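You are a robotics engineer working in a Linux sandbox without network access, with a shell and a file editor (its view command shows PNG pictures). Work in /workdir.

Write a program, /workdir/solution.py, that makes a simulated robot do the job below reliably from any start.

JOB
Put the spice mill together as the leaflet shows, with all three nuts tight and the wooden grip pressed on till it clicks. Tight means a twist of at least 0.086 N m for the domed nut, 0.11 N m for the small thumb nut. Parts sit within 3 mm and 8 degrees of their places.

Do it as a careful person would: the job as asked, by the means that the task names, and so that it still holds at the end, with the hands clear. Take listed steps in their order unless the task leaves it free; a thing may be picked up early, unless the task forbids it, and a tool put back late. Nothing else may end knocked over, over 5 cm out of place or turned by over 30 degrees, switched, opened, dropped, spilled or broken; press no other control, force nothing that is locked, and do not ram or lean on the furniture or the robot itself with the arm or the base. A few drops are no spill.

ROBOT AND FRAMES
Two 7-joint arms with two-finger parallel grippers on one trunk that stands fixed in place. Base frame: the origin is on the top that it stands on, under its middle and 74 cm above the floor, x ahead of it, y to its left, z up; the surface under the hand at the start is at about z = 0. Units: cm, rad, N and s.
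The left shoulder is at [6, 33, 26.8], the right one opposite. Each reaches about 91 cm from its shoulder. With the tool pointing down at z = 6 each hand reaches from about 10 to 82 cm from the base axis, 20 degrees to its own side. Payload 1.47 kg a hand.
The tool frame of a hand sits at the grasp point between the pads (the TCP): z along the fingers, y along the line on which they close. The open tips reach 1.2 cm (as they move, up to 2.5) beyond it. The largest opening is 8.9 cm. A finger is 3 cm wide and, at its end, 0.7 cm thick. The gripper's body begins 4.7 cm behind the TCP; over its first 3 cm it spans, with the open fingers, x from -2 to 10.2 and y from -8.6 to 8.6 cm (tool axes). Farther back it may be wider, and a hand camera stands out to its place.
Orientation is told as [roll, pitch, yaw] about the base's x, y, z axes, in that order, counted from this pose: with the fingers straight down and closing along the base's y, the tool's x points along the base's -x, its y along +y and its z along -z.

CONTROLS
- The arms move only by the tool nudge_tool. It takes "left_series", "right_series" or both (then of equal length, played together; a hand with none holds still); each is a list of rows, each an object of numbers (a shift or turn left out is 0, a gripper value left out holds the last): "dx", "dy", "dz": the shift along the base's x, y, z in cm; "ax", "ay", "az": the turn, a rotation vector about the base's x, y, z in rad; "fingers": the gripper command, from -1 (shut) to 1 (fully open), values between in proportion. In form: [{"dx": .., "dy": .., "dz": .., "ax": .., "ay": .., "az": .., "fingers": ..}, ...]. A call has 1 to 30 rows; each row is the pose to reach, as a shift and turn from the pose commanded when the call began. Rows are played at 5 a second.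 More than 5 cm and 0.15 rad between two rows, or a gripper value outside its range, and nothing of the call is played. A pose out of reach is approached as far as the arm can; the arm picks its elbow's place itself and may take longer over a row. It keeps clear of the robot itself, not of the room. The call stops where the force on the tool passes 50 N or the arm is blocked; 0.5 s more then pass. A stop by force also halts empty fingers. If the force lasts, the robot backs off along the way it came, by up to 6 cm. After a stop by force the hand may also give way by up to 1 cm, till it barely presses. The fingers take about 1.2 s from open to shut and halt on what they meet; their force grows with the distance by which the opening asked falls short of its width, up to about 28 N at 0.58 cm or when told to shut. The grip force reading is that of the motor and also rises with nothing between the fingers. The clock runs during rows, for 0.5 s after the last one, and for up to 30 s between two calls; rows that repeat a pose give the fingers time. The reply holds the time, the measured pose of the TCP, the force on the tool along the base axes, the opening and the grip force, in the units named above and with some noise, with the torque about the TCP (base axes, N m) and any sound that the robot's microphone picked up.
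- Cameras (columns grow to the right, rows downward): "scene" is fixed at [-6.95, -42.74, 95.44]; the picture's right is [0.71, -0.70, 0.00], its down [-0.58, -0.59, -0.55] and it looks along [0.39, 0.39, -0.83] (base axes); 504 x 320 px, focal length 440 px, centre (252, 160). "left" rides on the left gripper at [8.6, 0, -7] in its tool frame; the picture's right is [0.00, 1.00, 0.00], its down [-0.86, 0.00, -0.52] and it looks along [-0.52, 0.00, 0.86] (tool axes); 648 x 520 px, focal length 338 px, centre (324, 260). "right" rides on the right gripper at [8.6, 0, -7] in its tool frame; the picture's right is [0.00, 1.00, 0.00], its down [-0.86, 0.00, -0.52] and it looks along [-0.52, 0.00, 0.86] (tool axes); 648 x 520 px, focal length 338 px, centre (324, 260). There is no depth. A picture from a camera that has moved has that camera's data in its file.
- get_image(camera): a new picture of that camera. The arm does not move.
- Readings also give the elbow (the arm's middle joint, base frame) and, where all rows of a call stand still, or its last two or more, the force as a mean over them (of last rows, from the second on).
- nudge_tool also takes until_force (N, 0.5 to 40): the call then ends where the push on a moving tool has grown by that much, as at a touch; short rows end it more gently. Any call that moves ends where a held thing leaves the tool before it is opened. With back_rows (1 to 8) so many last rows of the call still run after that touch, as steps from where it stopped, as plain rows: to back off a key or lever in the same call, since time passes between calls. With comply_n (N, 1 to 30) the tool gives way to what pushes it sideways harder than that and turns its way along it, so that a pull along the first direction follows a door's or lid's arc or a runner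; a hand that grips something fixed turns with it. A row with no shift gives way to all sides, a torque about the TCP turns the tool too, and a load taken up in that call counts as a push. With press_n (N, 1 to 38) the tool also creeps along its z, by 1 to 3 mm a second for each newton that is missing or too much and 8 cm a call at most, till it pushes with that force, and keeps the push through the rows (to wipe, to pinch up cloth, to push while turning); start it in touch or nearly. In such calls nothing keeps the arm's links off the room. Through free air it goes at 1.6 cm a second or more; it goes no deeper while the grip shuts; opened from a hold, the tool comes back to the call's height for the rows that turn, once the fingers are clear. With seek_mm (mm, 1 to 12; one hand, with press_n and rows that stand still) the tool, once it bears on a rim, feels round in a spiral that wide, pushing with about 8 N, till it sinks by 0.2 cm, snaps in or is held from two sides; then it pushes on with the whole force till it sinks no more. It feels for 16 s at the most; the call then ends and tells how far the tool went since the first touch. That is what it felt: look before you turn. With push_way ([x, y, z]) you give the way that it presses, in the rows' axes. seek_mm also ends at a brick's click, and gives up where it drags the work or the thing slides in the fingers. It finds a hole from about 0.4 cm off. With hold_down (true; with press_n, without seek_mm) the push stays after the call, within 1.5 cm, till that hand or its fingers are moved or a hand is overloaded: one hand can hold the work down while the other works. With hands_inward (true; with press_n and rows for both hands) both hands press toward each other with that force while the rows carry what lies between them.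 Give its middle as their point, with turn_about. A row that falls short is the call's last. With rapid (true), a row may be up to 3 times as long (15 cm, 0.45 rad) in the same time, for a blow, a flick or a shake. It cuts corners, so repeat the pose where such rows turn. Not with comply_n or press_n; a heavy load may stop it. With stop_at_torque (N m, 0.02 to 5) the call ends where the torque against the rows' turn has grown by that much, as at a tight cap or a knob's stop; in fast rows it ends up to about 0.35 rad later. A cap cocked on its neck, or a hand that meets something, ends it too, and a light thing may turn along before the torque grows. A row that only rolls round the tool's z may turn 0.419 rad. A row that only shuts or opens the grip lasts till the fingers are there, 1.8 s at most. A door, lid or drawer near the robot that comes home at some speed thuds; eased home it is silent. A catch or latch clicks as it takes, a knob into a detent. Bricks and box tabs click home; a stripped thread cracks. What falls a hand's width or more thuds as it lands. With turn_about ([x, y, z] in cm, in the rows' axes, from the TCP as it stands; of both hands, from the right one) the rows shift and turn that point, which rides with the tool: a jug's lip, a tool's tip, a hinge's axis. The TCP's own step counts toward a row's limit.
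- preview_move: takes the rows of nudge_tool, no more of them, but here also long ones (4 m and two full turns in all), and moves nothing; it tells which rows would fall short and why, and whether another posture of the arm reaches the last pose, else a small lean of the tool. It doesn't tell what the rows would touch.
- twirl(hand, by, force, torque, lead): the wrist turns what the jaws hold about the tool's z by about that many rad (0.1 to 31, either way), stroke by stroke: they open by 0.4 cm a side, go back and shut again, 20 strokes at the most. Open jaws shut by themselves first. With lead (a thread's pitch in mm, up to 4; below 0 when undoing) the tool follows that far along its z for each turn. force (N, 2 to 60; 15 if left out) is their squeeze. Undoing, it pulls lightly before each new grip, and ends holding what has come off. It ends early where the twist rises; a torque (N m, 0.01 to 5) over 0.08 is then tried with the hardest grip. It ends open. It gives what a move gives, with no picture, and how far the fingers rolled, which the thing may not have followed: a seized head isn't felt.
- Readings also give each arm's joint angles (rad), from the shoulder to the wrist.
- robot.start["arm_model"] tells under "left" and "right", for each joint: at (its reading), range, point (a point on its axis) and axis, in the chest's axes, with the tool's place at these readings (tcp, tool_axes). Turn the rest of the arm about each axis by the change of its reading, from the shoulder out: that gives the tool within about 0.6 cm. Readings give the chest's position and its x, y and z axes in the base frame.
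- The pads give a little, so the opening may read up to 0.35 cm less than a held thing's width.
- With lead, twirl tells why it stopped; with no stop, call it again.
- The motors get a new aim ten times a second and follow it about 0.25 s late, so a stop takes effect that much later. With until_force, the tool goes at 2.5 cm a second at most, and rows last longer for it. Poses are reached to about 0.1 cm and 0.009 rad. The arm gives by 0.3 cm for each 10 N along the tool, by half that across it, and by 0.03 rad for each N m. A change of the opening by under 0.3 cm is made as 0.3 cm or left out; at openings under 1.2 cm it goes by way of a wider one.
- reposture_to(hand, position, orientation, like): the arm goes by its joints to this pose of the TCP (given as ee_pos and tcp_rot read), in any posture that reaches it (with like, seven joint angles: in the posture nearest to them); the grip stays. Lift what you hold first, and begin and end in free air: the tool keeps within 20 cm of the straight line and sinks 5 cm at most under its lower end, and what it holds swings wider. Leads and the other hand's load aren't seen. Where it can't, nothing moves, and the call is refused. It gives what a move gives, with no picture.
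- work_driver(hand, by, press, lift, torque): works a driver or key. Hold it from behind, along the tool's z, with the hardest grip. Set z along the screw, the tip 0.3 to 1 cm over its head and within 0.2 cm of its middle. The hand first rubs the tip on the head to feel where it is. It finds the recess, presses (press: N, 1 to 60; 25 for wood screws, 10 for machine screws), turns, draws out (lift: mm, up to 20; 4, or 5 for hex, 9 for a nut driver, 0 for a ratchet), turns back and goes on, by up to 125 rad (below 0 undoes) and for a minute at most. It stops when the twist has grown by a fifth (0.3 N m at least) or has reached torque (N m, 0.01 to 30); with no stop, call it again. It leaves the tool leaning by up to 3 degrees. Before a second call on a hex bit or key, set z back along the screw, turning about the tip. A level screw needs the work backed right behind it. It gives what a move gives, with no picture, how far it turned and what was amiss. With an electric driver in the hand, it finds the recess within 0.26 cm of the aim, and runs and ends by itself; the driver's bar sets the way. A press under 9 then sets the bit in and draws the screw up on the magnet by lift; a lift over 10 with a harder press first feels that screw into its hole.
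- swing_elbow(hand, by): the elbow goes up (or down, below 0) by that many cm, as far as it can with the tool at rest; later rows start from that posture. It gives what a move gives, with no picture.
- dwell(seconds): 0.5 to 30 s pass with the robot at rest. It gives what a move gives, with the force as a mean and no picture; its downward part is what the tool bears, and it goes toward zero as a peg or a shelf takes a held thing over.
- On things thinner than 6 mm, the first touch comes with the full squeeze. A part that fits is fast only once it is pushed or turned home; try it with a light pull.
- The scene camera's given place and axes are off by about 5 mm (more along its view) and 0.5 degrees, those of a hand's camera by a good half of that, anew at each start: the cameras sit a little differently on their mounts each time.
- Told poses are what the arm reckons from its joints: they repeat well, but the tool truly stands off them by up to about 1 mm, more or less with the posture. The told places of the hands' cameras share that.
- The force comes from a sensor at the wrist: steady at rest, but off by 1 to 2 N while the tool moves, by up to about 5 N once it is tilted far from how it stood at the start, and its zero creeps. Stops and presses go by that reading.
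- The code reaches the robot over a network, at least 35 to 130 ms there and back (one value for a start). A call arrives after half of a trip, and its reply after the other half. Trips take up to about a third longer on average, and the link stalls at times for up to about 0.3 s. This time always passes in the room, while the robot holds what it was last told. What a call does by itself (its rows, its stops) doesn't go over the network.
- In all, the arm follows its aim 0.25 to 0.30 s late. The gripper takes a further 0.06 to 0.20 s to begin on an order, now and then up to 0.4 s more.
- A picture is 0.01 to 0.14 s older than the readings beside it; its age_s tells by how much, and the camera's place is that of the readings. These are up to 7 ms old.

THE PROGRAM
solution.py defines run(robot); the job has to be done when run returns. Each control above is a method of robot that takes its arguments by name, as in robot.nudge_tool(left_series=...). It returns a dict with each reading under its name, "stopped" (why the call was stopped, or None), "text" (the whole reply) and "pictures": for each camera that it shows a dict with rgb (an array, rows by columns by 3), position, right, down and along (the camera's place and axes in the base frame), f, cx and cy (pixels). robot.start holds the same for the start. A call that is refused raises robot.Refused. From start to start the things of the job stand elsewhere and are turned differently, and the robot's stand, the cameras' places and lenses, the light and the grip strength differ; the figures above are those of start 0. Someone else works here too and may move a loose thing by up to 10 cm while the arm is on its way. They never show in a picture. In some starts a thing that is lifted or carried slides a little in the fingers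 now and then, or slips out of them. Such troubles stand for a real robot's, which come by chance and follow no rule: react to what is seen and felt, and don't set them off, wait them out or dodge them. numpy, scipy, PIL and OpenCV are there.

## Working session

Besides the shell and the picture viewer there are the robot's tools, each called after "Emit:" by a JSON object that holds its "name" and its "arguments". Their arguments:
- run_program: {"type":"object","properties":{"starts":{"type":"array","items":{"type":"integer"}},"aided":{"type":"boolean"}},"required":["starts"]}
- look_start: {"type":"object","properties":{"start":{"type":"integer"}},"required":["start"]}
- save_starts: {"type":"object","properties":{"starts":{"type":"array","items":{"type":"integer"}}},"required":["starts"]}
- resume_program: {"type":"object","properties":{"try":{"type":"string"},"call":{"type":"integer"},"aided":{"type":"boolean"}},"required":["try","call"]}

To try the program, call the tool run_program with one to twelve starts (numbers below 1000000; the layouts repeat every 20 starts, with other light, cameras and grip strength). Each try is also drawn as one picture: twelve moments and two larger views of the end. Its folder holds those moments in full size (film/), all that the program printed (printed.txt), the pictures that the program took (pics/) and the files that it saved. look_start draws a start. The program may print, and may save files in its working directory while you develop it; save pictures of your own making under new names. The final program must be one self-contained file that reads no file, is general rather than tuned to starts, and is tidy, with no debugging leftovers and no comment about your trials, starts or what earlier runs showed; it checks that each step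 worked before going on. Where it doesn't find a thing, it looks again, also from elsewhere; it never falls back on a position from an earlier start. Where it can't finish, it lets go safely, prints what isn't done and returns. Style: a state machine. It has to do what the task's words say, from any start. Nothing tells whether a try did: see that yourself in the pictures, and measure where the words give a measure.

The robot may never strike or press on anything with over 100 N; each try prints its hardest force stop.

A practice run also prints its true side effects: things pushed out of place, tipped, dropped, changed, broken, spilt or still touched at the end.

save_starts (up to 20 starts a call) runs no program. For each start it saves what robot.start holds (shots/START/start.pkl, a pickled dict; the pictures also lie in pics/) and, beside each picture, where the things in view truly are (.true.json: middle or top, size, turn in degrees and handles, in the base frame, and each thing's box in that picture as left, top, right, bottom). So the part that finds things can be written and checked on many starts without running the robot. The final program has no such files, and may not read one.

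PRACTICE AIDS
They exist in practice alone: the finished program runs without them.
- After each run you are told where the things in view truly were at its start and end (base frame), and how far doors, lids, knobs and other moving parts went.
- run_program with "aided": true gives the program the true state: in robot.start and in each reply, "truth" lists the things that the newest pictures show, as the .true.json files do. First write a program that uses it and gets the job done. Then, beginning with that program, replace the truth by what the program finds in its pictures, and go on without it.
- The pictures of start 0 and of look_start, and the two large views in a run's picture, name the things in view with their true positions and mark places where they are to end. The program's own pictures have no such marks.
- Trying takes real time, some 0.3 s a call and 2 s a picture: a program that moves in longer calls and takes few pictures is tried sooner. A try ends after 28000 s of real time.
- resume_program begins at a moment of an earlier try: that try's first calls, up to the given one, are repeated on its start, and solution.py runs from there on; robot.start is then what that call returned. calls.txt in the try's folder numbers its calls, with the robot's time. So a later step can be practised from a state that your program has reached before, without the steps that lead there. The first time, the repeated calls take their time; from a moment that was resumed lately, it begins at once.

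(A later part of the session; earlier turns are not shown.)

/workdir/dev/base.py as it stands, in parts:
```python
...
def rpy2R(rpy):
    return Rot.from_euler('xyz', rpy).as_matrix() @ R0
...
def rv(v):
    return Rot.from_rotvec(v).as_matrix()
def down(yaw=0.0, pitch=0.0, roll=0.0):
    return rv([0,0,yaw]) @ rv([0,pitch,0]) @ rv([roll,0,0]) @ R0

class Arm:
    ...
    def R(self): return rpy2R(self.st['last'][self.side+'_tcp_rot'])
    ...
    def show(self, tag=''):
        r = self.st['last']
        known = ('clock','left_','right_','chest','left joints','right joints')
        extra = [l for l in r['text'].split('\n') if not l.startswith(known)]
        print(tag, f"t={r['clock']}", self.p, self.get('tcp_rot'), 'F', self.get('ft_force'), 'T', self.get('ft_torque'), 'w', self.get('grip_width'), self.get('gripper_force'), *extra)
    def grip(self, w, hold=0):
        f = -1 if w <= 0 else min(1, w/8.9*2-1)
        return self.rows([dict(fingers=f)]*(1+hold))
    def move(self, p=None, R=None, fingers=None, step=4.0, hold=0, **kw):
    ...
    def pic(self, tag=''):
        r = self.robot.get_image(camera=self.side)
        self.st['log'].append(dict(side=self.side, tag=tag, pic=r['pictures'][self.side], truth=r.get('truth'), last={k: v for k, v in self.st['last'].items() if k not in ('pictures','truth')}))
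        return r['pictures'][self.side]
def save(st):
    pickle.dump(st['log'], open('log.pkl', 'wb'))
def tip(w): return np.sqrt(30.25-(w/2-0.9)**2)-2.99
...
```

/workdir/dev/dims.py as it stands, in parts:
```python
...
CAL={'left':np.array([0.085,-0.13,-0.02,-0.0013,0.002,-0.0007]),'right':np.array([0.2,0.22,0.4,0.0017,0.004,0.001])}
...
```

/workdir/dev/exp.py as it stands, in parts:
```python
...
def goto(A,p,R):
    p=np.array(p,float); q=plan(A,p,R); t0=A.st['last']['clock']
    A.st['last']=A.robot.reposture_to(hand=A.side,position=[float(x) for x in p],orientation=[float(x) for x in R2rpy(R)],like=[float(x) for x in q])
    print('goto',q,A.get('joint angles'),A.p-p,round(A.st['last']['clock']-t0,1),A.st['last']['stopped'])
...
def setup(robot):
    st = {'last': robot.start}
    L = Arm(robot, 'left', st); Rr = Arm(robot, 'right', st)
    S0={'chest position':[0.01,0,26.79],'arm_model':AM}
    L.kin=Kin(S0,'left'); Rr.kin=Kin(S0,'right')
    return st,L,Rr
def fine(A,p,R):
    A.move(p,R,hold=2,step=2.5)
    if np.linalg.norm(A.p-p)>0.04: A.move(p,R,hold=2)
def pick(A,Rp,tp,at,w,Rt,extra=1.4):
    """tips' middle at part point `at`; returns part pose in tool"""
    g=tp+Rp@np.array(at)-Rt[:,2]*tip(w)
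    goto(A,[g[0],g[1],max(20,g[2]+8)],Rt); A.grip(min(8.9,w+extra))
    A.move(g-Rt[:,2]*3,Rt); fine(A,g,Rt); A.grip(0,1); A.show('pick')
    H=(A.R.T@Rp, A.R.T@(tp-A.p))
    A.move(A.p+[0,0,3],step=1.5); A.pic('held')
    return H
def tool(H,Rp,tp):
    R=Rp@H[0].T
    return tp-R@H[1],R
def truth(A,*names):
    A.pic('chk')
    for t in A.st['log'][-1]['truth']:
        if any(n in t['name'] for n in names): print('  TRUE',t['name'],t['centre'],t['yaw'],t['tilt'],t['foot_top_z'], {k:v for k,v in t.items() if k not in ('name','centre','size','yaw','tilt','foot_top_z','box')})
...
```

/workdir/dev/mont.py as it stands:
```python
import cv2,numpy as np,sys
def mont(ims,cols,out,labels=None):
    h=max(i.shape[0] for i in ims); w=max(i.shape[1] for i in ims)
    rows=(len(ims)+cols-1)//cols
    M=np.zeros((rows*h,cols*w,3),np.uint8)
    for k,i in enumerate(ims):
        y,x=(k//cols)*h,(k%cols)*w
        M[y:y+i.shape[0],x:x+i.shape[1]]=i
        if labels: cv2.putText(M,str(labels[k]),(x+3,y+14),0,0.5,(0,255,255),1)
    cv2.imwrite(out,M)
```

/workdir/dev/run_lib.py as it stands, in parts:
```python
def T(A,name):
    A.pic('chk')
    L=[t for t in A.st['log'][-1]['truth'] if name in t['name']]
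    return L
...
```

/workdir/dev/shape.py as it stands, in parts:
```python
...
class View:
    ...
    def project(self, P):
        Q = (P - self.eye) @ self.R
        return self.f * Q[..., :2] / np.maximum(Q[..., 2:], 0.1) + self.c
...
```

View /workdir/runs/015_start0/film.png

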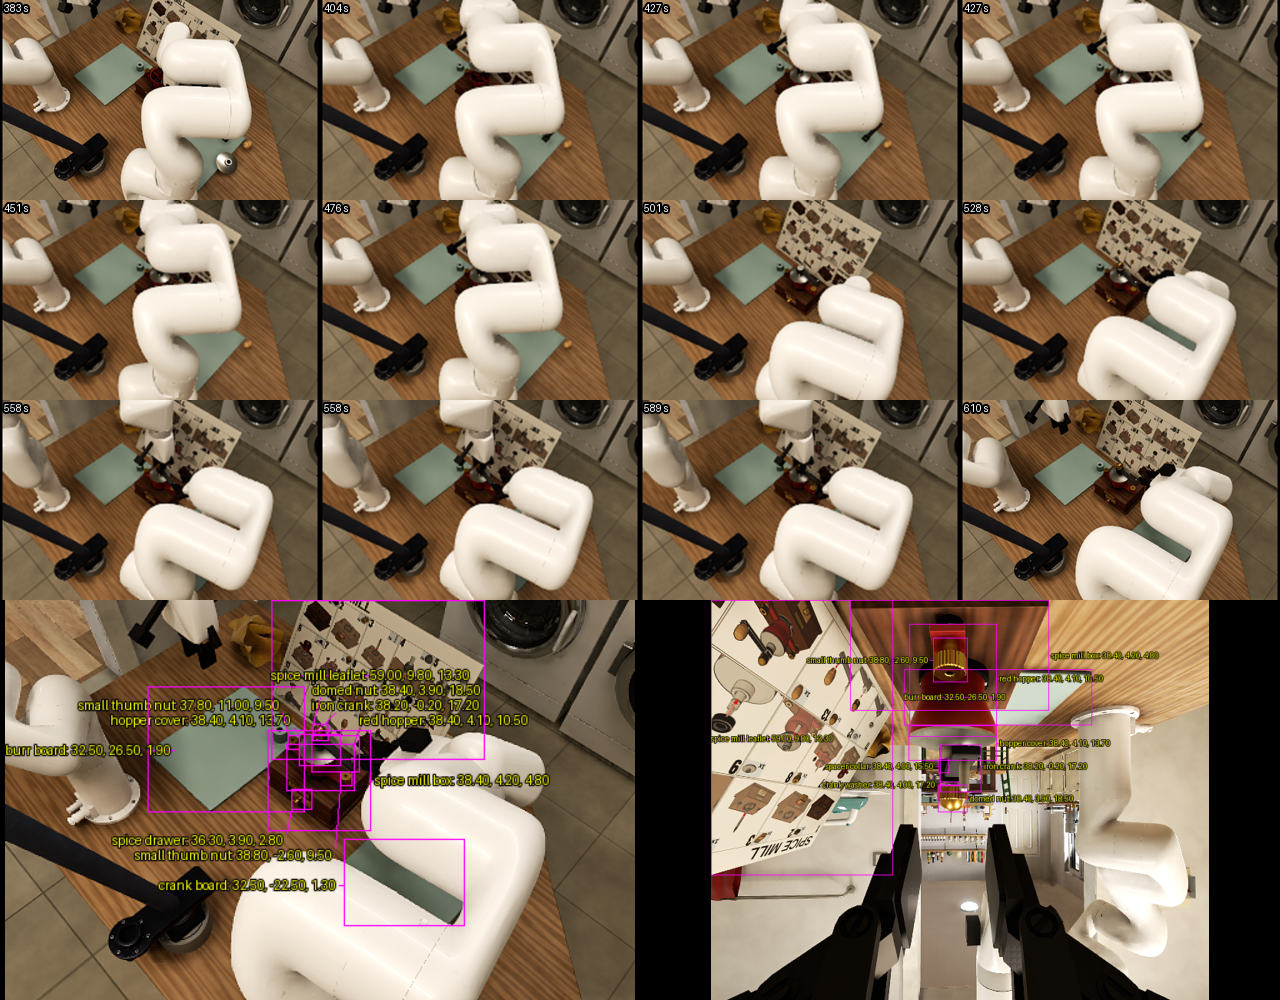

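```bash
cd /workdir; cat > dev/run_d.py <<'EOF'
def run(robot):
    st,L,Rr=setup(robot)
    try:
        A=Rr
        t=T(A,'iron crank')[0]; print(t)
        ang=np.radians(t['yaw']); u=np.array([np.cos(ang),np.sin(ang),0]); pin=np.array([*t['centre'][:2],0])+u*(8.55-4.2)
        a=np.array([-0.98,0.17,0.03]); a/=np.linalg.norm(a); y=np.cross([0,0,1],a); y/=np.linalg.norm(y); Rp=np.c_[np.cross(y,a),y,a]  # x of part = down
        print(Rp)
        tz=(Rp[:,0]-a)/np.sqrt(2); tx=(-Rp[:,0]-a)/np.sqrt(2); Rt=np.c_[tx,np.cross(tz,tx),tz]
        A.move(A.p+[0,-5,5])
        H=pick(A,Rp,np.array([45.92,-35.82,1.25]),(0,0,1.3),2.56,Rt)
        Rg=rv([0,0,ang+np.pi])
        A.move(A.p+[0,0,20]); goto(A,*tool(H,Rg,pin+[0,0,22])); fine(A,*tool(H,Rg,pin+[0,0,19])); A.pic('before')
        A.move(*tool(H,Rg,pin+[0,0,16.5]),step=0.4,until_force=3); A.show('grip'); print('depth',A.p+A.R@H[1]); truth(A,'crank grip','iron crank')
        for f in (6,10):
            A.move(*tool(H,Rg,pin+[0,0,16.0]),step=0.3,until_force=f); A.show('grip'); print('depth',A.p+A.R@H[1]); truth(A,'crank grip','iron crank')
        A.grip(3.8); A.move(A.p-A.R[:,2]*4); t=T(A,'crank grip')[0]; print(t)
        top=np.array([*t['centre'][:2],t['foot_top_z'][1]])
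        goto(A,top+[0,0,9],down(np.pi/2)); A.grip(0); fine(A,top+[0,0,tip(0)+0.7],down(np.pi/2))
        for f in (3,8,8,8,8,8):
            A.move(A.p+[0,0,-2],step=0.2,until_force=f); A.show('press'); truth(A,'crank grip','iron crank','mill box')
            if 'click' in st['last']['text']: print(st['last']); break
        A.move(A.p+[0,0,6]); truth(A,'crank grip','iron crank','mill box','domed')
    finally:
        save(st)
EOF
cat dev/base.py dev/exp.py dev/run_lib.py dev/run_d.py > solution.py
```

```text
(no output)
```

Emit:
{"name": "resume_program", "arguments": {"try": "015_start0", "call": 349, "aided": true}}

```text
start 0: the program ran to its end; ended at 654 s after 42 calls; force stops 2, the hardest at 50 N; side effects: none; picture: runs/016_start0/film.png
truly, at the start (base frame, cm): spice mill box middle [38.5, 3.7, 4.8], turned -88.0 degrees; spice drawer middle [25.6, 20.5, 2.4], turned -90.0 degrees; mill spindle middle [41.5, 19.3, 7.4], turned -90.0 degrees; cone burr middle [43.4, 24.7, 1.8], turned 61.0 degrees; ring burr middle [43.9, 38.1, 1.6], turned 84.0 degrees; red hopper middle [28.0, 32.0, 3.3], turned 0.0 degrees; hopper cover middle [33.4, -34.5, 1.9], turned 5.0 degrees; spacer collar middle [27.6, -20.4, 1.3], turned 171.0 degrees; iron crank middle [45.0, -28.3, 2.0], turned -2.0 degrees; crank washer middle [22.5, -15.0, 2.0], turned -90.0 degrees; small thumb nut middle [22.5, -25.8, 1.8], turned -90.0 degrees; small thumb nut middle [26.2, -29.9, 1.8], turned 74.0 degrees; domed nut middle [47.4, -16.2, 1.6], turned -80.0 degrees; wooden crank grip middle [44.2, -35.5, 1.3], turned -98.0 degrees; spice mill leaflet middle [58.4, 9.3, 13.3], turned -91.0 degrees; burr board middle [32.5, 26.5, 1.9], turned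 -90.0 degrees
truly, at the end (base frame, cm): spice mill box middle [38.4, 4.2, 4.8], turned -86.0 degrees; red hopper middle [38.4, 4.1, 10.5], turned -86.0 degrees; hopper cover middle [38.5, 4.0, 13.7], turned -3.0 degrees; spacer collar middle [38.5, 4.0, 15.5], turned 178.0 degrees; iron crank middle [38.4, -0.3, 17.1], turned -92.0 degrees; crank washer middle [38.5, 3.9, 17.2], turned 108.0 degrees; small thumb nut middle [38.8, -2.6, 9.5], turned 33.0 degrees; small thumb nut middle [37.8, 11.0, 9.5], turned 59.0 degrees; domed nut middle [38.5, 3.8, 18.5], turned -84.0 degrees; wooden crank grip middle [43.7, 0.6, 8.5], turned 79.0 degrees; spice mill leaflet middle [59.0, 9.8, 13.3], turned -90.0 degrees; burr board middle [32.5, 26.5, 1.9], turned -90.0 degrees; crank board middle [32.5, -22.5, 1.3], turned -90.0 degrees
2, the hardest at 50 N stopped in row 4 (right hand): the force on the tool changed by as much as was asked; the commanded pose now lies on the row's line, as far along as the tool got
press t=649.4 [43.77  0.62 13.04] [ 0.   -0.    1.57] F [ 0.8 -0.4  0.9] T [0.07 0.12 0.01] w 0.0 22.9 stops so far: 2, the hardest at 50 N stopped in row 4 (right hand): the force on the tool changed by as much as was asked; the commanded pose now lies on the row's line, as far along as the tool got
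  TRUE spice mill box [38.4, 4.2, 4.8] -86.0 0 [0.0, 9.5] {}
  TRUE iron crank [38.3, -0.3, 17.1] -92.0 2 [15.7, 18.5] {}
  TRUE wooden crank grip [43.7, 0.6, 8.5] 79.0 90 [7.0, 10.0] {}
STOP t=650.9 [43.78  0.62 13.03] [ 0.   -0.    1.57] F [ 0.7 -0.4  1.3] T [0.03 0.15 0.02] w 0.0 22.8 stops so far: 2, the hardest at 50 N stopped in row 5 (right hand): the force on the tool changed by as much as was asked; the commanded pose now lies on the row's line, as far along as the tool got
press t=650.9 [43.78  0.62 13.03] [ 0.   -0.    1.57] F [ 0.7 -0.4  1.3] T [0.03 0.15 0.02] w 0.0 22.8 stops so far: 2, the hardest at 50 N stopped in row 5 (right hand): the force on the tool changed by as much as was asked; the commanded pose now lies on the row's line, as far along as the tool got
  TRUE spice mill box [38.4, 4.2, 4.8] -86.0 0 [0.0, 9.5] {}
  TRUE iron crank [38.4, -0.3, 17.1] -92.0 2 [15.7, 18.5] {}
  TRUE wooden crank grip [43.7, 0.6, 8.5] 79.0 90 [7.0, 10.0] {}
STOP t=652.5 [43.78  0.62 13.04] [ 0.   -0.01  1.57] F [ 0.2 -0.3  1. ] T [0.04 0.04 0.  ] w 0.0 22.8 stops so far: 2, the hardest at 50 N stopped in row 4 (right hand): the force on the tool changed by as much as was asked; the commanded pose now lies on the row's line, as far along as the tool got
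press t=652.5 [43.78  0.62 13.04] [ 0.   -0.01  1.57] F [ 0.2 -0.3  1. ] T [0.04 0.04 0.  ] w 0.0 22.8 stops so far: 2, the hardest at 50 N stopped in row 4 (right hand): the force on the tool changed by as much as was asked; the commanded pose now lies on the row's line, as far along as the tool got
  TRUE spice mill box [38.4, 4.2, 4.8] -86.0 0 [0.0, 9.5] {}
  TRUE iron crank [38.4, -0.3, 17.1] -92.0 2 [15.7, 18.5] {}
  TRUE wooden crank grip [43.7, 0.6, 8.5] 79.0 90 [7.0, 10.0] {}
  TRUE spice mill box [38.4, 4.2, 4.8] -86.0 0 [0.0, 9.5] {}
  TRUE iron crank [38.4, -0.3, 17.1] -92.0 2 [15.7, 18.5] {}
  TRUE domed nut [38.5, 3.8, 18.5] -84.0 2 [17.3, 19.6] {}
  TRUE wooden crank grip [43.7, 0.6, 8.5] 79.0 90 [7.0, 10.0] {}
```

```bash
cd /workdir; cut -c1-330 runs/016_start0/printed.txt | grep -v 'mill box' | head -40; cat runs/016_start0/calls.txt | tail -n 45 | head -30; ls runs/016_start0/pics; python3 -c "
import cv2,glob,sys
sys.path.insert(0,'dev')
from mont import *
fs=sorted(glob.glob('runs/016_start0/pics/*_right.png'))[:6]
mont([cv2.resize(cv2.imread(f),None,fx=.75,fy=.75,interpolation=cv2.INTER_AREA) for f in fs],3,'m1.png',[f[-14:] for f in fs])
"
```

```text
{'name': 'iron crank', 'centre': [38.2, -0.2, 17.2], 'size': [10.6, 2.2, 2.4], 'yaw': -93.0, 'tilt': 1, 'foot_top_z': [15.8, 18.5]}
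[[-0.03 -0.17 -0.98]
 [ 0.01 -0.99  0.17]
 [-1.    0.    0.03]]
goto [-0.17 -0.67  0.02  3.05 -0.5   0.    0.52] [-0.18 -0.67  0.04  3.06 -0.46 -0.01  0.49] [-0.04  0.03  0.03] 2.5 None
STOP t=618.9 [ 42.55 -35.22   3.59] [0.   0.76 2.97] F [ 0.3  0.  -0.5] T [-0.01  0.01  0.02] w 3.92 0.1 stops so far: 2, the hardest at 50 N stopped in row 4 (right hand): the force on the tool passed its limit at 50 N (the readings are from after the stop); the commanded pose is now the measured one
pick t=621.8 [ 42.63 -34.65   3.56] [-0.03  0.76  2.97] F [-8.2  6.  22.4] T [0.52 0.03 0.16] w 2.49 28.0 stops so far: 2, the hardest at 50 N
goto [ 0.47 -0.43 -0.05  2.57  0.96  0.82  1.43] [ 0.48 -0.43 -0.06  2.58  0.96  0.82  1.43] [-0.05  0.01 -0.01] 3.2 None
STOP t=632.2 [38.5  -6.76 21.82] [-0.04 -0.78  1.53] F [ 0.8 -0.8  1. ] T [0.   0.07 0.07] w 2.49 28.1 stops so far: 2, the hardest at 50 N stopped in row 4 (right hand): the force on the tool changed by as much as was asked; the commanded pose now lies on the row's line, as far along as the tool got
grip t=632.2 [38.5  -6.76 21.82] [-0.04 -0.78  1.53] F [ 0.8 -0.8  1. ] T [0.   0.07 0.07] w 2.49 28.1 stops so far: 2, the hardest at 50 N stopped in row 4 (right hand): the force on the tool changed by as much as was asked; the commanded pose now lies on the row's line, as far along as the tool got
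depth [38.05 -4.53 18.3 ]
  TRUE iron crank [38.3, -0.3, 17.1] -93.0 2 [15.7, 18.5] {}
  TRUE wooden crank grip [38.7, -4.5, 19.9] -108.0 1 [18.1, 21.7] {}
STOP t=633.5 [38.55 -6.8  21.8 ] [-0.03 -0.79  1.52] F [ 0.6 -0.2  1.4] T [0.   0.02 0.01] w 2.49 28.1 stops so far: 2, the hardest at 50 N stopped in row 3 (right hand): the force on the tool changed by as much as was asked; the commanded pose now lies on the row's line, as far along as the tool got
grip t=633.5 [38.55 -6.8  21.8 ] [-0.03 -0.79  1.52] F [ 0.6 -0.2  1.4] T [0.   0.02 0.01] w 2.49 28.1 stops so far: 2, the hardest at 50 N stopped in row 3 (right hand): the force on the tool changed by as much as was asked; the commanded pose now lies on the row's line, as far along as the tool got
depth [38.07 -4.55 18.3 ]
  TRUE iron crank [38.3, -0.3, 17.1] -93.0 2 [15.7, 18.5] {}
  TRUE wooden crank grip [38.7, -4.5, 19.9] -109.0 2 [18.1, 21.7] {}
STOP t=635.0 [38.57 -6.76 21.82] [-0.03 -0.78  1.52] F [ 0.2 -1.3  2. ] T [0.07 0.04 0.03] w 2.49 28.0 stops so far: 2, the hardest at 50 N stopped in row 4 (right hand): the force on the tool changed by as much as was asked; the commanded pose now lies on the row's line, as far along as the tool got
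grip t=635.0 [38.57 -6.76 21.82] [-0.03 -0.78  1.52] F [ 0.2 -1.3  2. ] T [0.07 0.04 0.03] w 2.49 28.0 stops so far: 2, the hardest at 50 N stopped in row 4 (right hand): the force on the tool changed by as much as was asked; the commanded pose now lies on the row's line, as far along as the tool got
depth [38.09 -4.53 18.31]
  TRUE iron crank [38.3, -0.3, 17.1] -92.0 2 [15.7, 18.5] {}
  TRUE wooden crank grip [38.8, -4.5, 19.9] -109.0 2 [18.1, 21.7] {}
{'name': 'wooden crank grip', 'centre': [43.7, 0.6, 8.5], 'size': [2.6, 2.6, 3.5], 'yaw': 79.0, 'tilt': 90, 'foot_top_z': [7.1, 10.0]}
goto [ 0.74  0.15 -0.02  1.97  0.    1.02  2.3 ] [ 0.68  0.15  0.06  1.97 -0.01  1.02  2.31] [-0.06  0.06 -0.02] 2.1 None
STOP t=644.8 [43.7   0.63 13.08] [0.   0.   1.56] F [ 0.6 -0.5  0.7] T [0.06 0.11 0.02] w 0.0 22.8 stops so far: 2, the hardest at 50 N stopped in row 3 (right hand): the force on the tool changed by as much as was asked; the commanded pose now lies on the row's line, as far along as the tool got
press t=644.8 [43.7   0.63 13.08] [0.   0.   1.56] F [ 0.6 -0.5  0.7] T [0.06 0.11 0.02] w 0.0 22.8 stops so far: 2, the hardest at 50 N stopped in row 3 (right hand): the force on the tool changed by as much as was asked; the commanded pose now lies on the row's line, as far along as the tool got
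  TRUE iron crank [38.3, -0.3, 17.1] -93.0 2 [15.7, 18.5] {}
  TRUE wooden crank grip [43.7, 0.6, 8.5] 79.0 90 [7.0, 10.0] {}
STOP t=646.3 [43.76  0.66 13.06] [0.   0.   1.56] F [ 0.6 -1.1  1.2] T [0.15 0.09 0.02] w 0.0 22.9 stops so far: 2, the hardest at 50 N stopped in row 5 (right hand): the force on the tool changed by as much as was asked; the commanded pose now lies on the row's line, as far along as the tool got
press t=646.3 [43.76  0.66 13.06] [0.   0.   1.56] F [ 0.6 -1.1  1.2] T [0.15 0.09 0.02] w 0.0 22.9 stops so far: 2, the hardest at 50 N stopped in row 5 (right hand): the force on the tool changed by as much as was asked; the commanded pose now lies on the row's line, as far along as the tool got
  TRUE iron crank [38.3, -0.3, 17.1] -93.0 2 [15.8, 18.5] {}
  TRUE wooden crank grip [43.7, 0.6, 8.5] 79.0 90 [7.0, 10.0] {}
STOP t=647.9 [43.73  0.63 13.04] [ 0.   -0.    1.57] F [0.5 0.  1.3] T [0.04 0.09 0.  ] w 0.0 23.1 stops so far: 2, the hardest at 50 N stopped in row 4 (right hand): the force on the tool changed by as much as was asked; the commanded pose now lies on the row's line, as far along as the tool got
press t=647.9 [43.73  0.63 13.04] [ 0.   -0.    1.57] F [0.5 0.  1.3] T [0.04 0.09 0.  ] w 0.0 23.1 stops so far: 2, the hardest at 50 N stopped in row 4 (right hand): the force on the tool changed by as much as was asked; the commanded pose now lies on the row's line, as far along as the tool got
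  TRUE iron crank [38.3, -0.3, 17.1] -92.0 2 [15.7, 18.5] {}
  TRUE wooden crank grip [43.7, 0.6, 8.5] 79.0 90 [7.0, 10.0] {}
STOP t=649.4 [43.77  0.62 13.04] [ 0.   -0.    1.57] F [ 0.8 -0.4  0.9] T [0.07 0.12 0.01] w 0.0 22.9 stops so far: 2, the hardest at 50 N stopped in row 4 (right hand): the force on the tool changed by as much as was asked; the commanded pose now lies on the row's line, as far along as the tool got
press t=649.4 [43.77  0.62 13.04] [ 0.   -0.    1.57] F [ 0.8 -0.4  0.9] T [0.07 0.12 0.01] w 0.0 22.9 stops so far: 2, the hardest at 50 N stopped in row 4 (right hand): the force on the tool changed by as much as was asked; the commanded pose now lies on the row's line, as far along as the tool got
  TRUE iron crank [38.3, -0.3, 17.1] -92.0 2 [15.7, 18.5] {}
347 607.4 s nudge_tool
348 609.3 s nudge_tool
349 610.3 s nudge_tool
350 610.3 s get_image
351 611.4 s nudge_tool
352 613.9 s reposture_to
353 614.9 s nudge_tool
354 617.8 s nudge_tool
355 618.9 s nudge_tool
356 620.2 s nudge_tool
357 621.8 s nudge_tool
358 623.0 s nudge_tool
359 623.1 s get_image
360 624.8 s nudge_tool
361 628.0 s reposture_to
362 629.4 s nudge_tool
363 630.6 s nudge_tool
364 630.7 s get_image
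365 632.2 s nudge_tool
366 632.2 s get_image
367 633.5 s nudge_tool
368 633.6 s get_image
369 635.0 s nudge_tool
370 635.0 s get_image
371 636.3 s nudge_tool
372 637.1 s nudge_tool
373 637.1 s get_image
374 639.2 s reposture_to
375 640.8 s nudge_tool
376 642.4 s nudge_tool
407_right.json
407_right.png
416_right.json
416_right.png
421_right.json
421_right.png
423_right.json
423_right.png
425_right.json
425_right.png
427_right.json
427_right.png
430_right.json
430_right.png
437_right.json
437_right.png
439_right.json
439_right.png
441_right.json
441_right.png
443_right.json
443_right.png
445_right.json
445_right.png
447_right.json
447_right.png
449_right.json
449_right.png
```

View /workdir/m1.png

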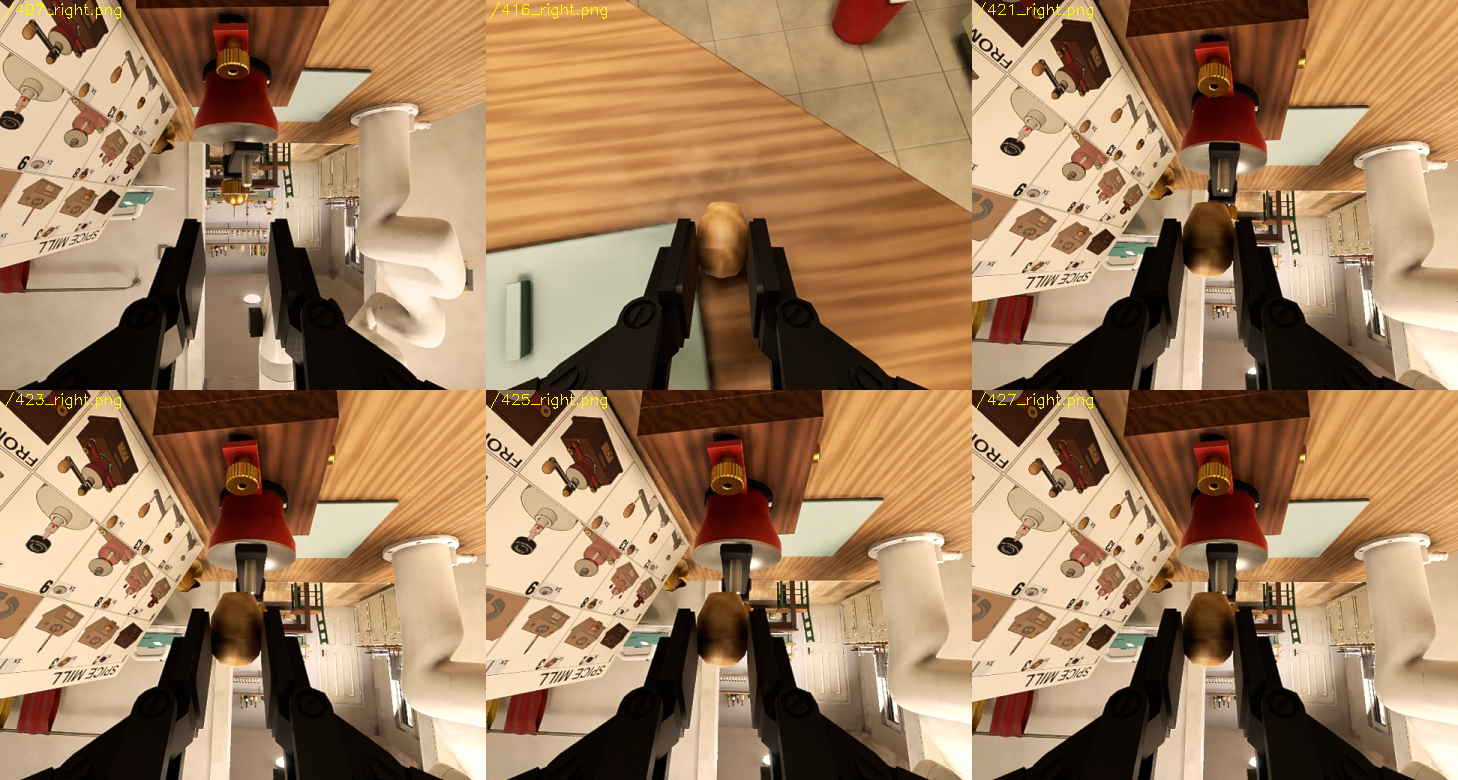

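```bash
cd /workdir; cat > dev/run_d.py <<'EOF'
def run(robot):
    st,L,Rr=setup(robot)
    try:
        A=Rr
        A.move(A.p+[-0.6,-0.1,0],hold=1); truth(A,'crank grip','iron crank')
        p=A.p
        A.move(p+[0,0,-2.8],step=0.4,until_force=3); A.show('grip'); truth(A,'crank grip','iron crank')
        for f in (8,):
            A.move(p+[0,0,-2.8],step=0.3,until_force=f); A.show('grip'); truth(A,'crank grip','iron crank')
        A.grip(3.8); A.move(A.p-A.R[:,2]*4); t=T(A,'crank grip')[0]; print(t)
        top=np.array([*t['centre'][:2],t['foot_top_z'][1]])
        goto(A,top+[0,0,9],down(np.pi/2)); A.grip(0); fine(A,top+[0,0,tip(0)+0.7],down(np.pi/2))
        for f in (3,10,16,22,28,34,40):
            A.move(A.p+[0,0,-2.5],step=0.2,until_force=f); A.show('press'); truth(A,'crank grip','iron crank','mill box')
            if 'click' in st['last']['text']: print(st['last']); break
        A.move(A.p+[0,0,6]); truth(A,'crank grip','iron crank','mill box','domed')
    finally:
        save(st)
EOF
cat dev/base.py dev/exp.py dev/run_lib.py dev/run_d.py > solution.py
```

```text
(no output)
```

Emit:
{"name": "resume_program", "arguments": {"try": "016_start0", "call": 363, "aided": true}}

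```text
start 0: the program ran to its end; ended at 662 s after 28 calls; force stops 1, the hardest at 50 N; side effects: none; picture: runs/017_start0/film.png
truly, at the start (base frame, cm): spice mill box middle [38.5, 3.7, 4.8], turned -88.0 degrees; spice drawer middle [25.6, 20.5, 2.4], turned -90.0 degrees; mill spindle middle [41.5, 19.3, 7.4], turned -90.0 degrees; cone burr middle [43.4, 24.7, 1.8], turned 61.0 degrees; ring burr middle [43.9, 38.1, 1.6], turned 84.0 degrees; red hopper middle [28.0, 32.0, 3.3], turned 0.0 degrees; hopper cover middle [33.4, -34.5, 1.9], turned 5.0 degrees; spacer collar middle [27.6, -20.4, 1.3], turned 171.0 degrees; iron crank middle [45.0, -28.3, 2.0], turned -2.0 degrees; crank washer middle [22.5, -15.0, 2.0], turned -90.0 degrees; small thumb nut middle [22.5, -25.8, 1.8], turned -90.0 degrees; small thumb nut middle [26.2, -29.9, 1.8], turned 74.0 degrees; domed nut middle [47.4, -16.2, 1.6], turned -80.0 degrees; wooden crank grip middle [44.2, -35.5, 1.3], turned -98.0 degrees; spice mill leaflet middle [58.4, 9.3, 13.3], turned -91.0 degrees; burr board middle [32.5, 26.5, 1.9], turned -90.0 degrees
truly, at the end (base frame, cm): spice mill box middle [38.4, 4.2, 4.8], turned -86.0 degrees; spice drawer middle [36.3, 3.9, 2.8], turned -86.0 degrees; ring burr middle [38.3, 4.1, 8.2], turned 93.0 degrees; red hopper middle [38.4, 4.1, 10.5], turned -86.0 degrees; hopper cover middle [38.5, 4.0, 13.7], turned -3.0 degrees; spacer collar middle [38.5, 3.9, 15.5], turned -176.0 degrees; iron crank middle [39.0, -0.3, 17.1], turned -83.0 degrees; crank washer middle [38.5, 4.0, 17.2], turned 117.0 degrees; small thumb nut middle [38.8, -2.6, 9.5], turned 33.0 degrees; small thumb nut middle [37.8, 11.0, 9.5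], turned 59.0 degrees; domed nut middle [38.6, 3.9, 18.5], turned -75.0 degrees; wooden crank grip middle [39.6, -4.5, 18.1], turned -108.0 degrees; spice mill leaflet middle [59.0, 9.8, 13.3], turned -90.0 degrees; burr board middle [32.5, 26.5, 1.9], turned -90.0 degrees; crank board middle [32.5, -22.5, 1.3], turned -90.0 degrees
: the force on the tool changed by as much as was asked; the commanded pose now lies on the row's line, as far along as the tool got
  TRUE spice mill box [38.4, 4.2, 4.8] -86.0 0 [0.0, 9.5] {}
  TRUE iron crank [38.5, -0.3, 17.1] -90.0 2 [15.7, 18.5] {}
  TRUE wooden crank grip [38.5, -4.7, 18.1] -108.0 2 [16.3, 19.9] {}
STOP t=654.3 [38.88 -4.62 22.26] [-0.03 -0.01  1.56] F [ 0.1 -0.7  4.1] T [0.08 0.11 0.01] w 0.0 22.2 stops so far: 2, the hardest at 50 N stopped in row 11 (right hand): the force on the tool changed by as much as was asked; the commanded pose now lies on the row's line, as far along as the tool got
press t=654.3 [38.88 -4.62 22.26] [-0.03 -0.01  1.56] F [ 0.1 -0.7  4.1] T [0.08 0.11 0.01] w 0.0 22.2 stops so far: 2, the hardest at 50 N stopped in row 11 (right hand): the force on the tool changed by as much as was asked; the commanded pose now lies on the row's line, as far along as the tool got
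  TRUE spice mill box [38.4, 4.2, 4.8] -86.0 0 [0.0, 9.5] {}
  TRUE iron crank [38.7, -0.3, 17.1] -87.0 2 [15.7, 18.5] {}
  TRUE wooden crank grip [39.0, -4.6, 18.1] -105.0 2 [16.3, 19.9] {}
STOP t=657.6 [39.47 -4.57 22.29] [-0.05 -0.02  1.56] F [-0.1 -0.4  4.8] T [0.02 0.08 0.02] w 0.0 22.2 stops so far: 2, the hardest at 50 N stopped in row 13 (right hand): the force on the tool changed by as much as was asked; the commanded pose now lies on the row's line, as far along as the tool got
press t=657.6 [39.47 -4.57 22.29] [-0.05 -0.02  1.56] F [-0.1 -0.4  4.8] T [0.02 0.08 0.02] w 0.0 22.2 stops so far: 2, the hardest at 50 N stopped in row 13 (right hand): the force on the tool changed by as much as was asked; the commanded pose now lies on the row's line, as far along as the tool got
  TRUE spice mill box [38.4, 4.2, 4.8] -86.0 0 [0.0, 9.5] {}
  TRUE iron crank [39.1, -0.3, 17.1] -83.0 2 [15.7, 18.5] {}
  TRUE wooden crank grip [39.6, -4.6, 18.1] -104.0 2 [16.3, 19.9] {}
press t=660.9 [40.26 -4.5  22.06] [-0.08 -0.03  1.55] F [ 1.1 -9.6 38.7] T [-0.18  0.03  0.06] w 0.0 21.9 stops so far: 2, the hardest at 50 N
  TRUE spice mill box [38.4, 4.2, 4.8] -86.0 0 [0.0, 9.5] {}
  TRUE iron crank [39.5, -0.2, 17.0] -77.0 3 [15.5, 18.5] {}
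  TRUE wooden crank grip [40.5, -4.5, 18.0] -102.0 3 [16.1, 19.8] {}
  TRUE spice mill box [38.4, 4.2, 4.8] -86.0 0 [0.0, 9.5] {}
  TRUE iron crank [39.0, -0.3, 17.1] -83.0 2 [15.7, 18.5] {}
  TRUE domed nut [38.6, 3.9, 18.5] -75.0 2 [17.3, 19.6] {}
  TRUE wooden crank grip [39.6, -4.5, 18.1] -108.0 2 [16.3, 20.0] {}
```

```bash
cd /workdir; cut -c1-900 runs/017_start0/printed.txt | grep -v '^STOP' | sed 's/stops so far.*at 50 N//; s/stopped in row.*//' | head -50
```

```text
  TRUE iron crank [38.2, -0.2, 17.2] -93.0 1 [15.8, 18.5] {}
  TRUE wooden crank grip [38.0, -4.6, 20.7] -108.0 1 [18.9, 22.4] {}
grip t=634.2 [37.97 -6.88 20.16] [-0.04 -0.78  1.53] F [ 0.6 -0.8  1.2] T [0.02 0.06 0.05] w 2.49 27.8  
  TRUE iron crank [38.3, -0.3, 17.1] -92.0 2 [15.7, 18.5] {}
  TRUE wooden crank grip [38.2, -4.6, 18.3] -108.0 1 [16.5, 20.0] {}
grip t=635.3 [37.89 -6.88 20.12] [-0.04 -0.79  1.52] F [-0.1 -3.2  7. ] T [0.1  0.02 0.02] w 2.49 27.7 
  TRUE iron crank [38.3, -0.3, 17.1] -93.0 2 [15.7, 18.5] {}
  TRUE wooden crank grip [38.1, -4.6, 18.2] -109.0 1 [16.4, 20.0] {}
{'name': 'wooden crank grip', 'centre': [38.1, -4.6, 18.3], 'size': [2.6, 2.6, 3.5], 'yaw': -109.0, 'tilt': 2, 'foot_top_z': [16.5, 20.1]}
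goto [ 0.75 -0.17 -0.02  2.04 -0.    1.27  2.3 ] [ 0.7  -0.17  0.03  2.04  0.01  1.27  2.29] [-0.02  0.02 -0.01] 2.0 None
press t=645.0 [38.16 -4.61 22.4 ] [ 0.   -0.    1.57] F [ 0.5 -0.7  1.4] T [0.06 0.08 0.  ] w 0.0 22.6  
  TRUE spice mill box [38.4, 4.2, 4.8] -86.0 0 [0.0, 9.5] {}
  TRUE iron crank [38.3, -0.3, 17.1] -92.0 2 [15.7, 18.5] {}
  TRUE wooden crank grip [38.1, -4.6, 18.2] -108.0 2 [16.4, 20.1] {}
press t=646.8 [38.19 -4.59 22.29] [-0.01 -0.    1.57] F [ 0.7 -0.9  1. ] T [0.08 0.08 0.01] w 0.0 22.8 heard: snap  
  TRUE spice mill box [38.4, 4.2, 4.8] -86.0 0 [0.0, 9.5] {}
  TRUE iron crank [38.3, -0.3, 17.1] -92.0 2 [15.7, 18.5] {}
  TRUE wooden crank grip [38.2, -4.6, 18.1] -109.0 2 [16.3, 19.9] {}
press t=649.0 [38.28 -4.61 22.26] [-0.01  0.    1.57] F [ 0.6 -0.2  2.7] T [0.05 0.06 0.01] w 0.0 22.0  
  TRUE spice mill box [38.4, 4.2, 4.8] -86.0 0 [0.0, 9.5] {}
  TRUE iron crank [38.4, -0.3, 17.1] -91.0 2 [15.7, 18.5] {}
  TRUE wooden crank grip [38.3, -4.7, 18.1] -109.0 2 [16.3, 19.9] {}
press t=651.4 [38.42 -4.62 22.26] [-0.01 -0.    1.57] F [-0.3 -0.3  3.5] T [0.04 0.04 0.01] w 0.0 22.1  
  TRUE spice mill box [38.4, 4.2, 4.8] -86.0 0 [0.0, 9.5] {}
  TRUE iron crank [38.5, -0.3, 17.1] -90.0 2 [15.7, 18.5] {}
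  TRUE wooden crank grip [38.5, -4.7, 18.1] -108.0 2 [16.3, 19.9] {}
press t=654.3 [38.88 -4.62 22.26] [-0.03 -0.01  1.56] F [ 0.1 -0.7  4.1] T [0.08 0.11 0.01] w 0.0 22.2  
  TRUE spice mill box [38.4, 4.2, 4.8] -86.0 0 [0.0, 9.5] {}
  TRUE iron crank [38.7, -0.3, 17.1] -87.0 2 [15.7, 18.5] {}
  TRUE wooden crank grip [39.0, -4.6, 18.1] -105.0 2 [16.3, 19.9] {}
press t=657.6 [39.47 -4.57 22.29] [-0.05 -0.02  1.56] F [-0.1 -0.4  4.8] T [0.02 0.08 0.02] w 0.0 22.2  
  TRUE spice mill box [38.4, 4.2, 4.8] -86.0 0 [0.0, 9.5] {}
  TRUE iron crank [39.1, -0.3, 17.1] -83.0 2 [15.7, 18.5] {}
  TRUE wooden crank grip [39.6, -4.6, 18.1] -104.0 2 [16.3, 19.9] {}
press t=660.9 [40.26 -4.5  22.06] [-0.08 -0.03  1.55] F [ 1.1 -9.6 38.7] T [-0.18  0.03  0.06] w 0.0 21.9 
  TRUE spice mill box [38.4, 4.2, 4.8] -86.0 0 [0.0, 9.5] {}
  TRUE iron crank [39.5, -0.2, 17.0] -77.0 3 [15.5, 18.5] {}
  TRUE wooden crank grip [40.5, -4.5, 18.0] -102.0 3 [16.1, 19.8] {}
  TRUE spice mill box [38.4, 4.2, 4.8] -86.0 0 [0.0, 9.5] {}
  TRUE iron crank [39.0, -0.3, 17.1] -83.0 2 [15.7, 18.5] {}
  TRUE domed nut [38.6, 3.9, 18.5] -75.0 2 [17.3, 19.6] {}
  TRUE wooden crank grip [39.6, -4.5, 18.1] -108.0 2 [16.3, 20.0] {}
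```

```bash
cd /workdir
python3 - <<'EOF'
import pickle,cv2,sys
sys.path.insert(0,'dev')
from mont import *
log=pickle.load(open('runs/006_start0/log.pkl','rb'))
print([(i,e['side'],e['tag']) for i,e in enumerate(log)][16:])
log2=pickle.load(open('runs/017_start0/log.pkl','rb'))
for e in log2:
    if 'snap' in e['last']['text']: print(e['last'])
mont([e['pic']['rgb'][:,:,::-1] for e in log[16:22]],3,'m1.png',list(range(16,22)))
EOF
```

```text
[(16, 'right', ''), (17, 'right', 'side open'), (18, 'right', 'side shut'), (19, 'left', 'shut'), (20, 'right', 'front shut'), (21, 'right', 'front 1.2'), (22, 'left', 'own 1.2'), (23, 'right', 'front 2.5'), (24, 'left', 'own 2.5'), (25, 'right', 'front 4.8'), (26, 'left', 'own 4.8'), (27, 'right', 'front 7.0'), (28, 'left', 'own 7.0'), (29, 'right', 'front 8.9'), (30, 'left', 'own 8.9')]
{'stopped': "stopped in row 6 (right hand): the force on the tool changed by as much as was asked; the commanded pose now lies on the row's line, as far along as the tool got", 'text': "clock: 646.8\nleft_ee_pos: [30.01, 25.0, 30.01]\nleft_tcp_rot: [0.002, -0.002, -0.005]\nleft_ft_force: [-0.6, 0.0, 0.5]\nleft_ft_torque: [0.02, -0.1, 0.01]\nleft_grip_width: 3.57\nleft_gripper_force: 0.1\nleft_joint angles: [0.648, -0.82, -0.218, 2.482, -0.162, 1.468, -2.632]\nleft_elbow: [-7.6, 44.7, 50.49]\nright_ee_pos: [38.19, -4.59, 22.29]\nright_tcp_rot: [-0.005, -0.002, 1.569]\nright_ft_force: [0.7, -0.9, 1.0]\nright_ft_torque: [0.08, 0.08, 0.01]\nright_grip_width: 0.0\nright_gripper_force: 22.8\nright_joint angles: [0.682, -0.127, 0.04, 2.197, 0.003, 1.066, 2.293]\nright_elbow: [6.99, -31.9, 56.51]\nright joints allow a turn about the tool's z of: [0.698, -5.411]\nchest position: [0.01, -0.0, 26.79]\nchest axes: [[1.0, 0.0, 0.0], [0.0, 1.0, 0.0], [0.0, 0.0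, 1.0]]\nheard: snap\nstops so far: 2, the hardest at 50 N\nstopped in row 6 (right hand): the force on the tool changed by as much as was asked; the commanded pose now lies on the row's line, as far along as the tool got", 'clock': 646.8, 'left_ee_pos': [30.01, 25.0, 30.01], 'left_tcp_rot': [0.002, -0.002, -0.005], 'left_ft_force': [-0.6, 0.0, 0.5], 'left_ft_torque': [0.02, -0.1, 0.01], 'left_grip_width': 3.57, 'left_gripper_force': 0.1, 'left_joint angles': [0.648, -0.82, -0.218, 2.482, -0.162, 1.468, -2.632], 'left_elbow': [-7.6, 44.7, 50.49], 'right_ee_pos': [38.19, -4.59, 22.29], 'right_tcp_rot': [-0.005, -0.002, 1.569], 'right_ft_force': [0.7, -0.9, 1.0], 'right_ft_torque': [0.08, 0.08, 0.01], 'right_grip_width': 0.0, 'right_gripper_force': 22.8, 'right_joint angles': [0.682, -0.127, 0.04, 2.197, 0.003, 1.066, 2.293], 'right_elbow': [6.99, -31.9, 56.51], "right joints allow a turn about the tool's z of": [0.698, -5.411], 'chest position': [0.01, -0.0, 26.79], 'chest axes': [[1.0, 0.0, 0.0], [0.0, 1.0, 0.0], [0.0, 0.0, 1.0]], 'heard': 'snap', 'stops so far': '2, the hardest at 50 N', 'stopped in row 6 (right hand)': "the force on the tool changed by as much as was asked; the commanded pose now lies on the row's line, as far along as the tool got"}
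```

View /workdir/m1.png

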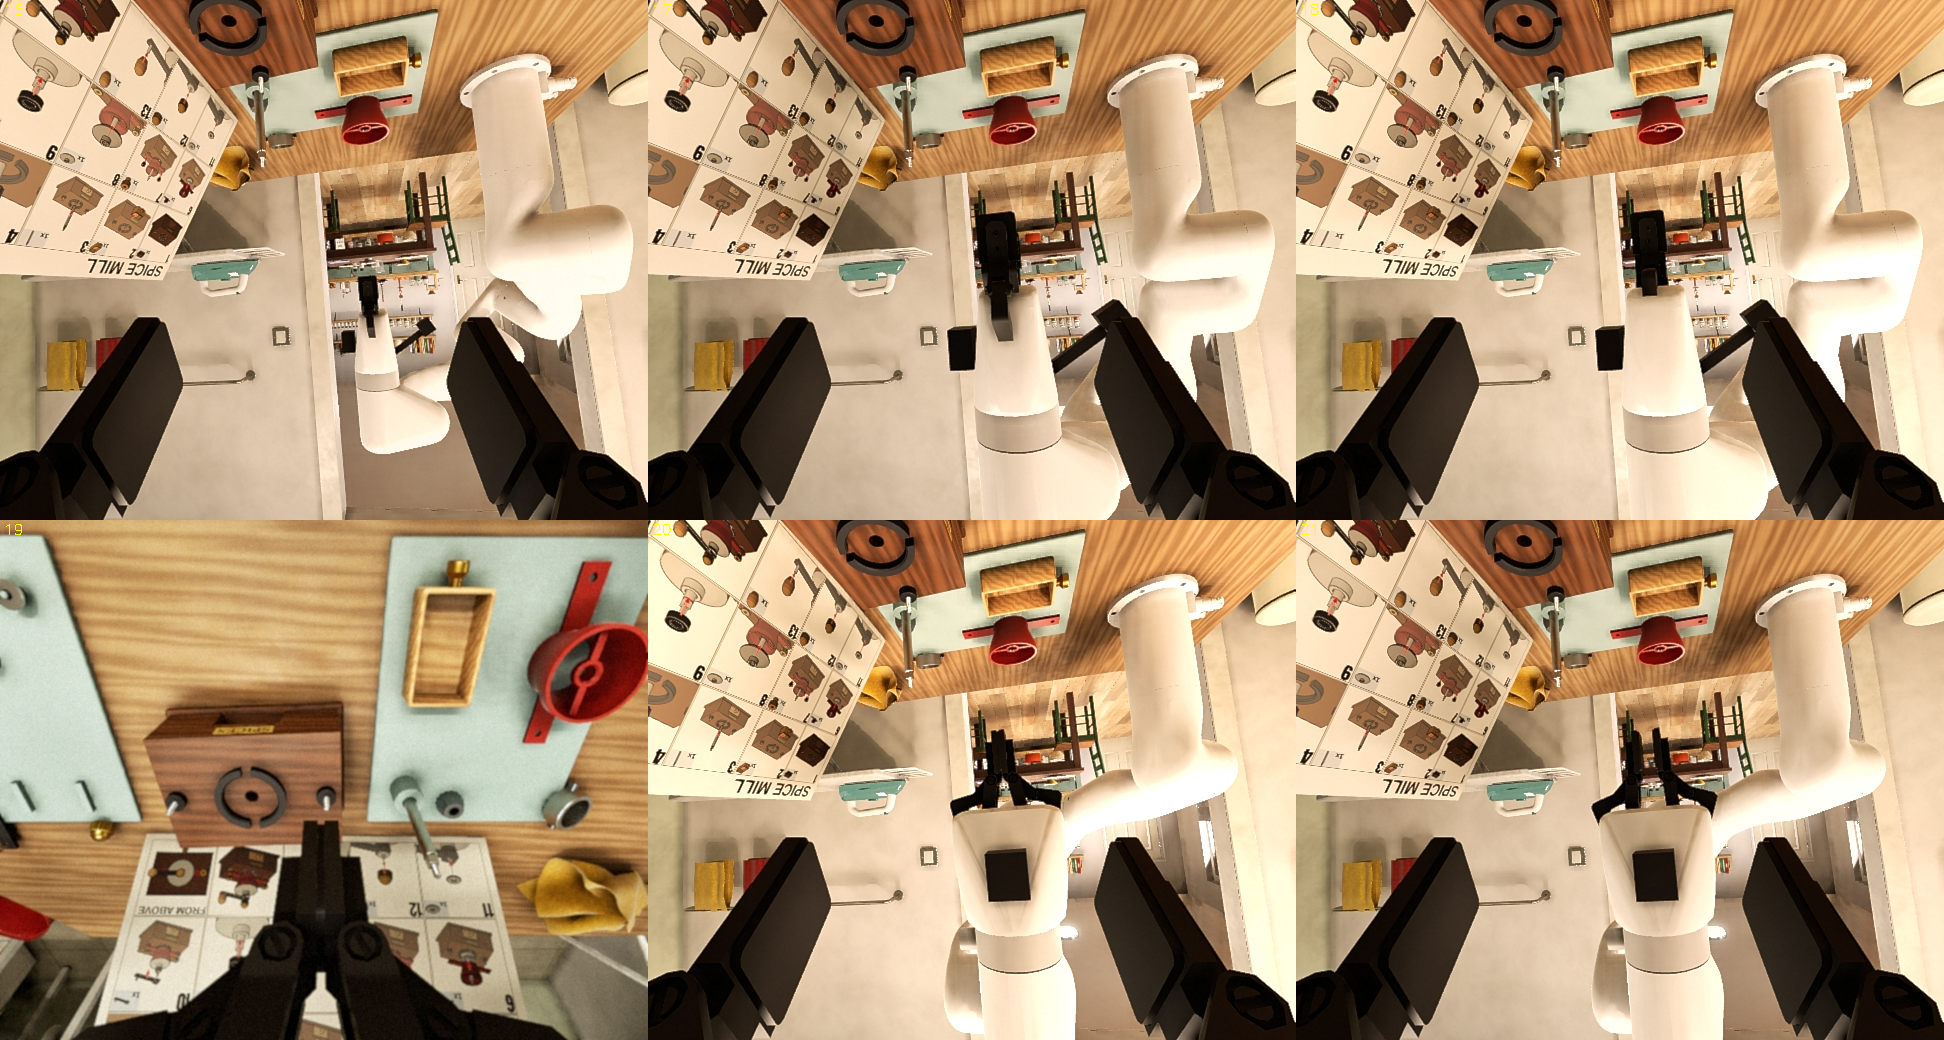

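```bash
cd /workdir; cat > /tmp/a.py <<'EOF'
import sys; sys.path.insert(0,'dev')
from dims import *
log=pickle.load(open('runs/006_start0/log.pkl','rb'))
ims=[]
for i,plane in ((23,'y'),(29,'y'),(18,'x')):
    e=log[i]; v=View(e['pic'],CAL['right']); p=np.array(e['last']['left_ee_pos']); R=rpy2R(e['last']['left_tcp_rot'])
    s=32; a=(np.arange(22*s)/s-11); z=(np.arange(28*s)/s-24)
    A,Zz=np.meshgrid(a,z)
    P=np.stack([0*A+1,A,Zz],-1) if plane=='y' else np.stack([A,0*A,Zz],-1)
    uv=v.project(P@R.T+p).astype(np.float32)
    im=cv2.remap(np.uint8((v.rgb/255.)**0.6*255),uv[...,0],uv[...,1],cv2.INTER_CUBIC)[:,:,::-1].copy()
    for k in range(-10,11,2): cv2.line(im,((k+11)*s,0),((k+11)*s,28*s),(0,200,0),1); cv2.putText(im,str(k),((k+11)*s,28*s-5),0,.4,(255,0,0))
    for k in range(-24,4,2): cv2.line(im,(0,(k+24)*s),(22*s,(k+24)*s),(0,200,0),1); cv2.putText(im,str(k),(0,(k+24)*s),0,.4,(255,0,0))
    ims.append(im)
mont(ims,3,'m1.png')
EOF
python3 /tmp/a.py
```

```text
(no output)
```

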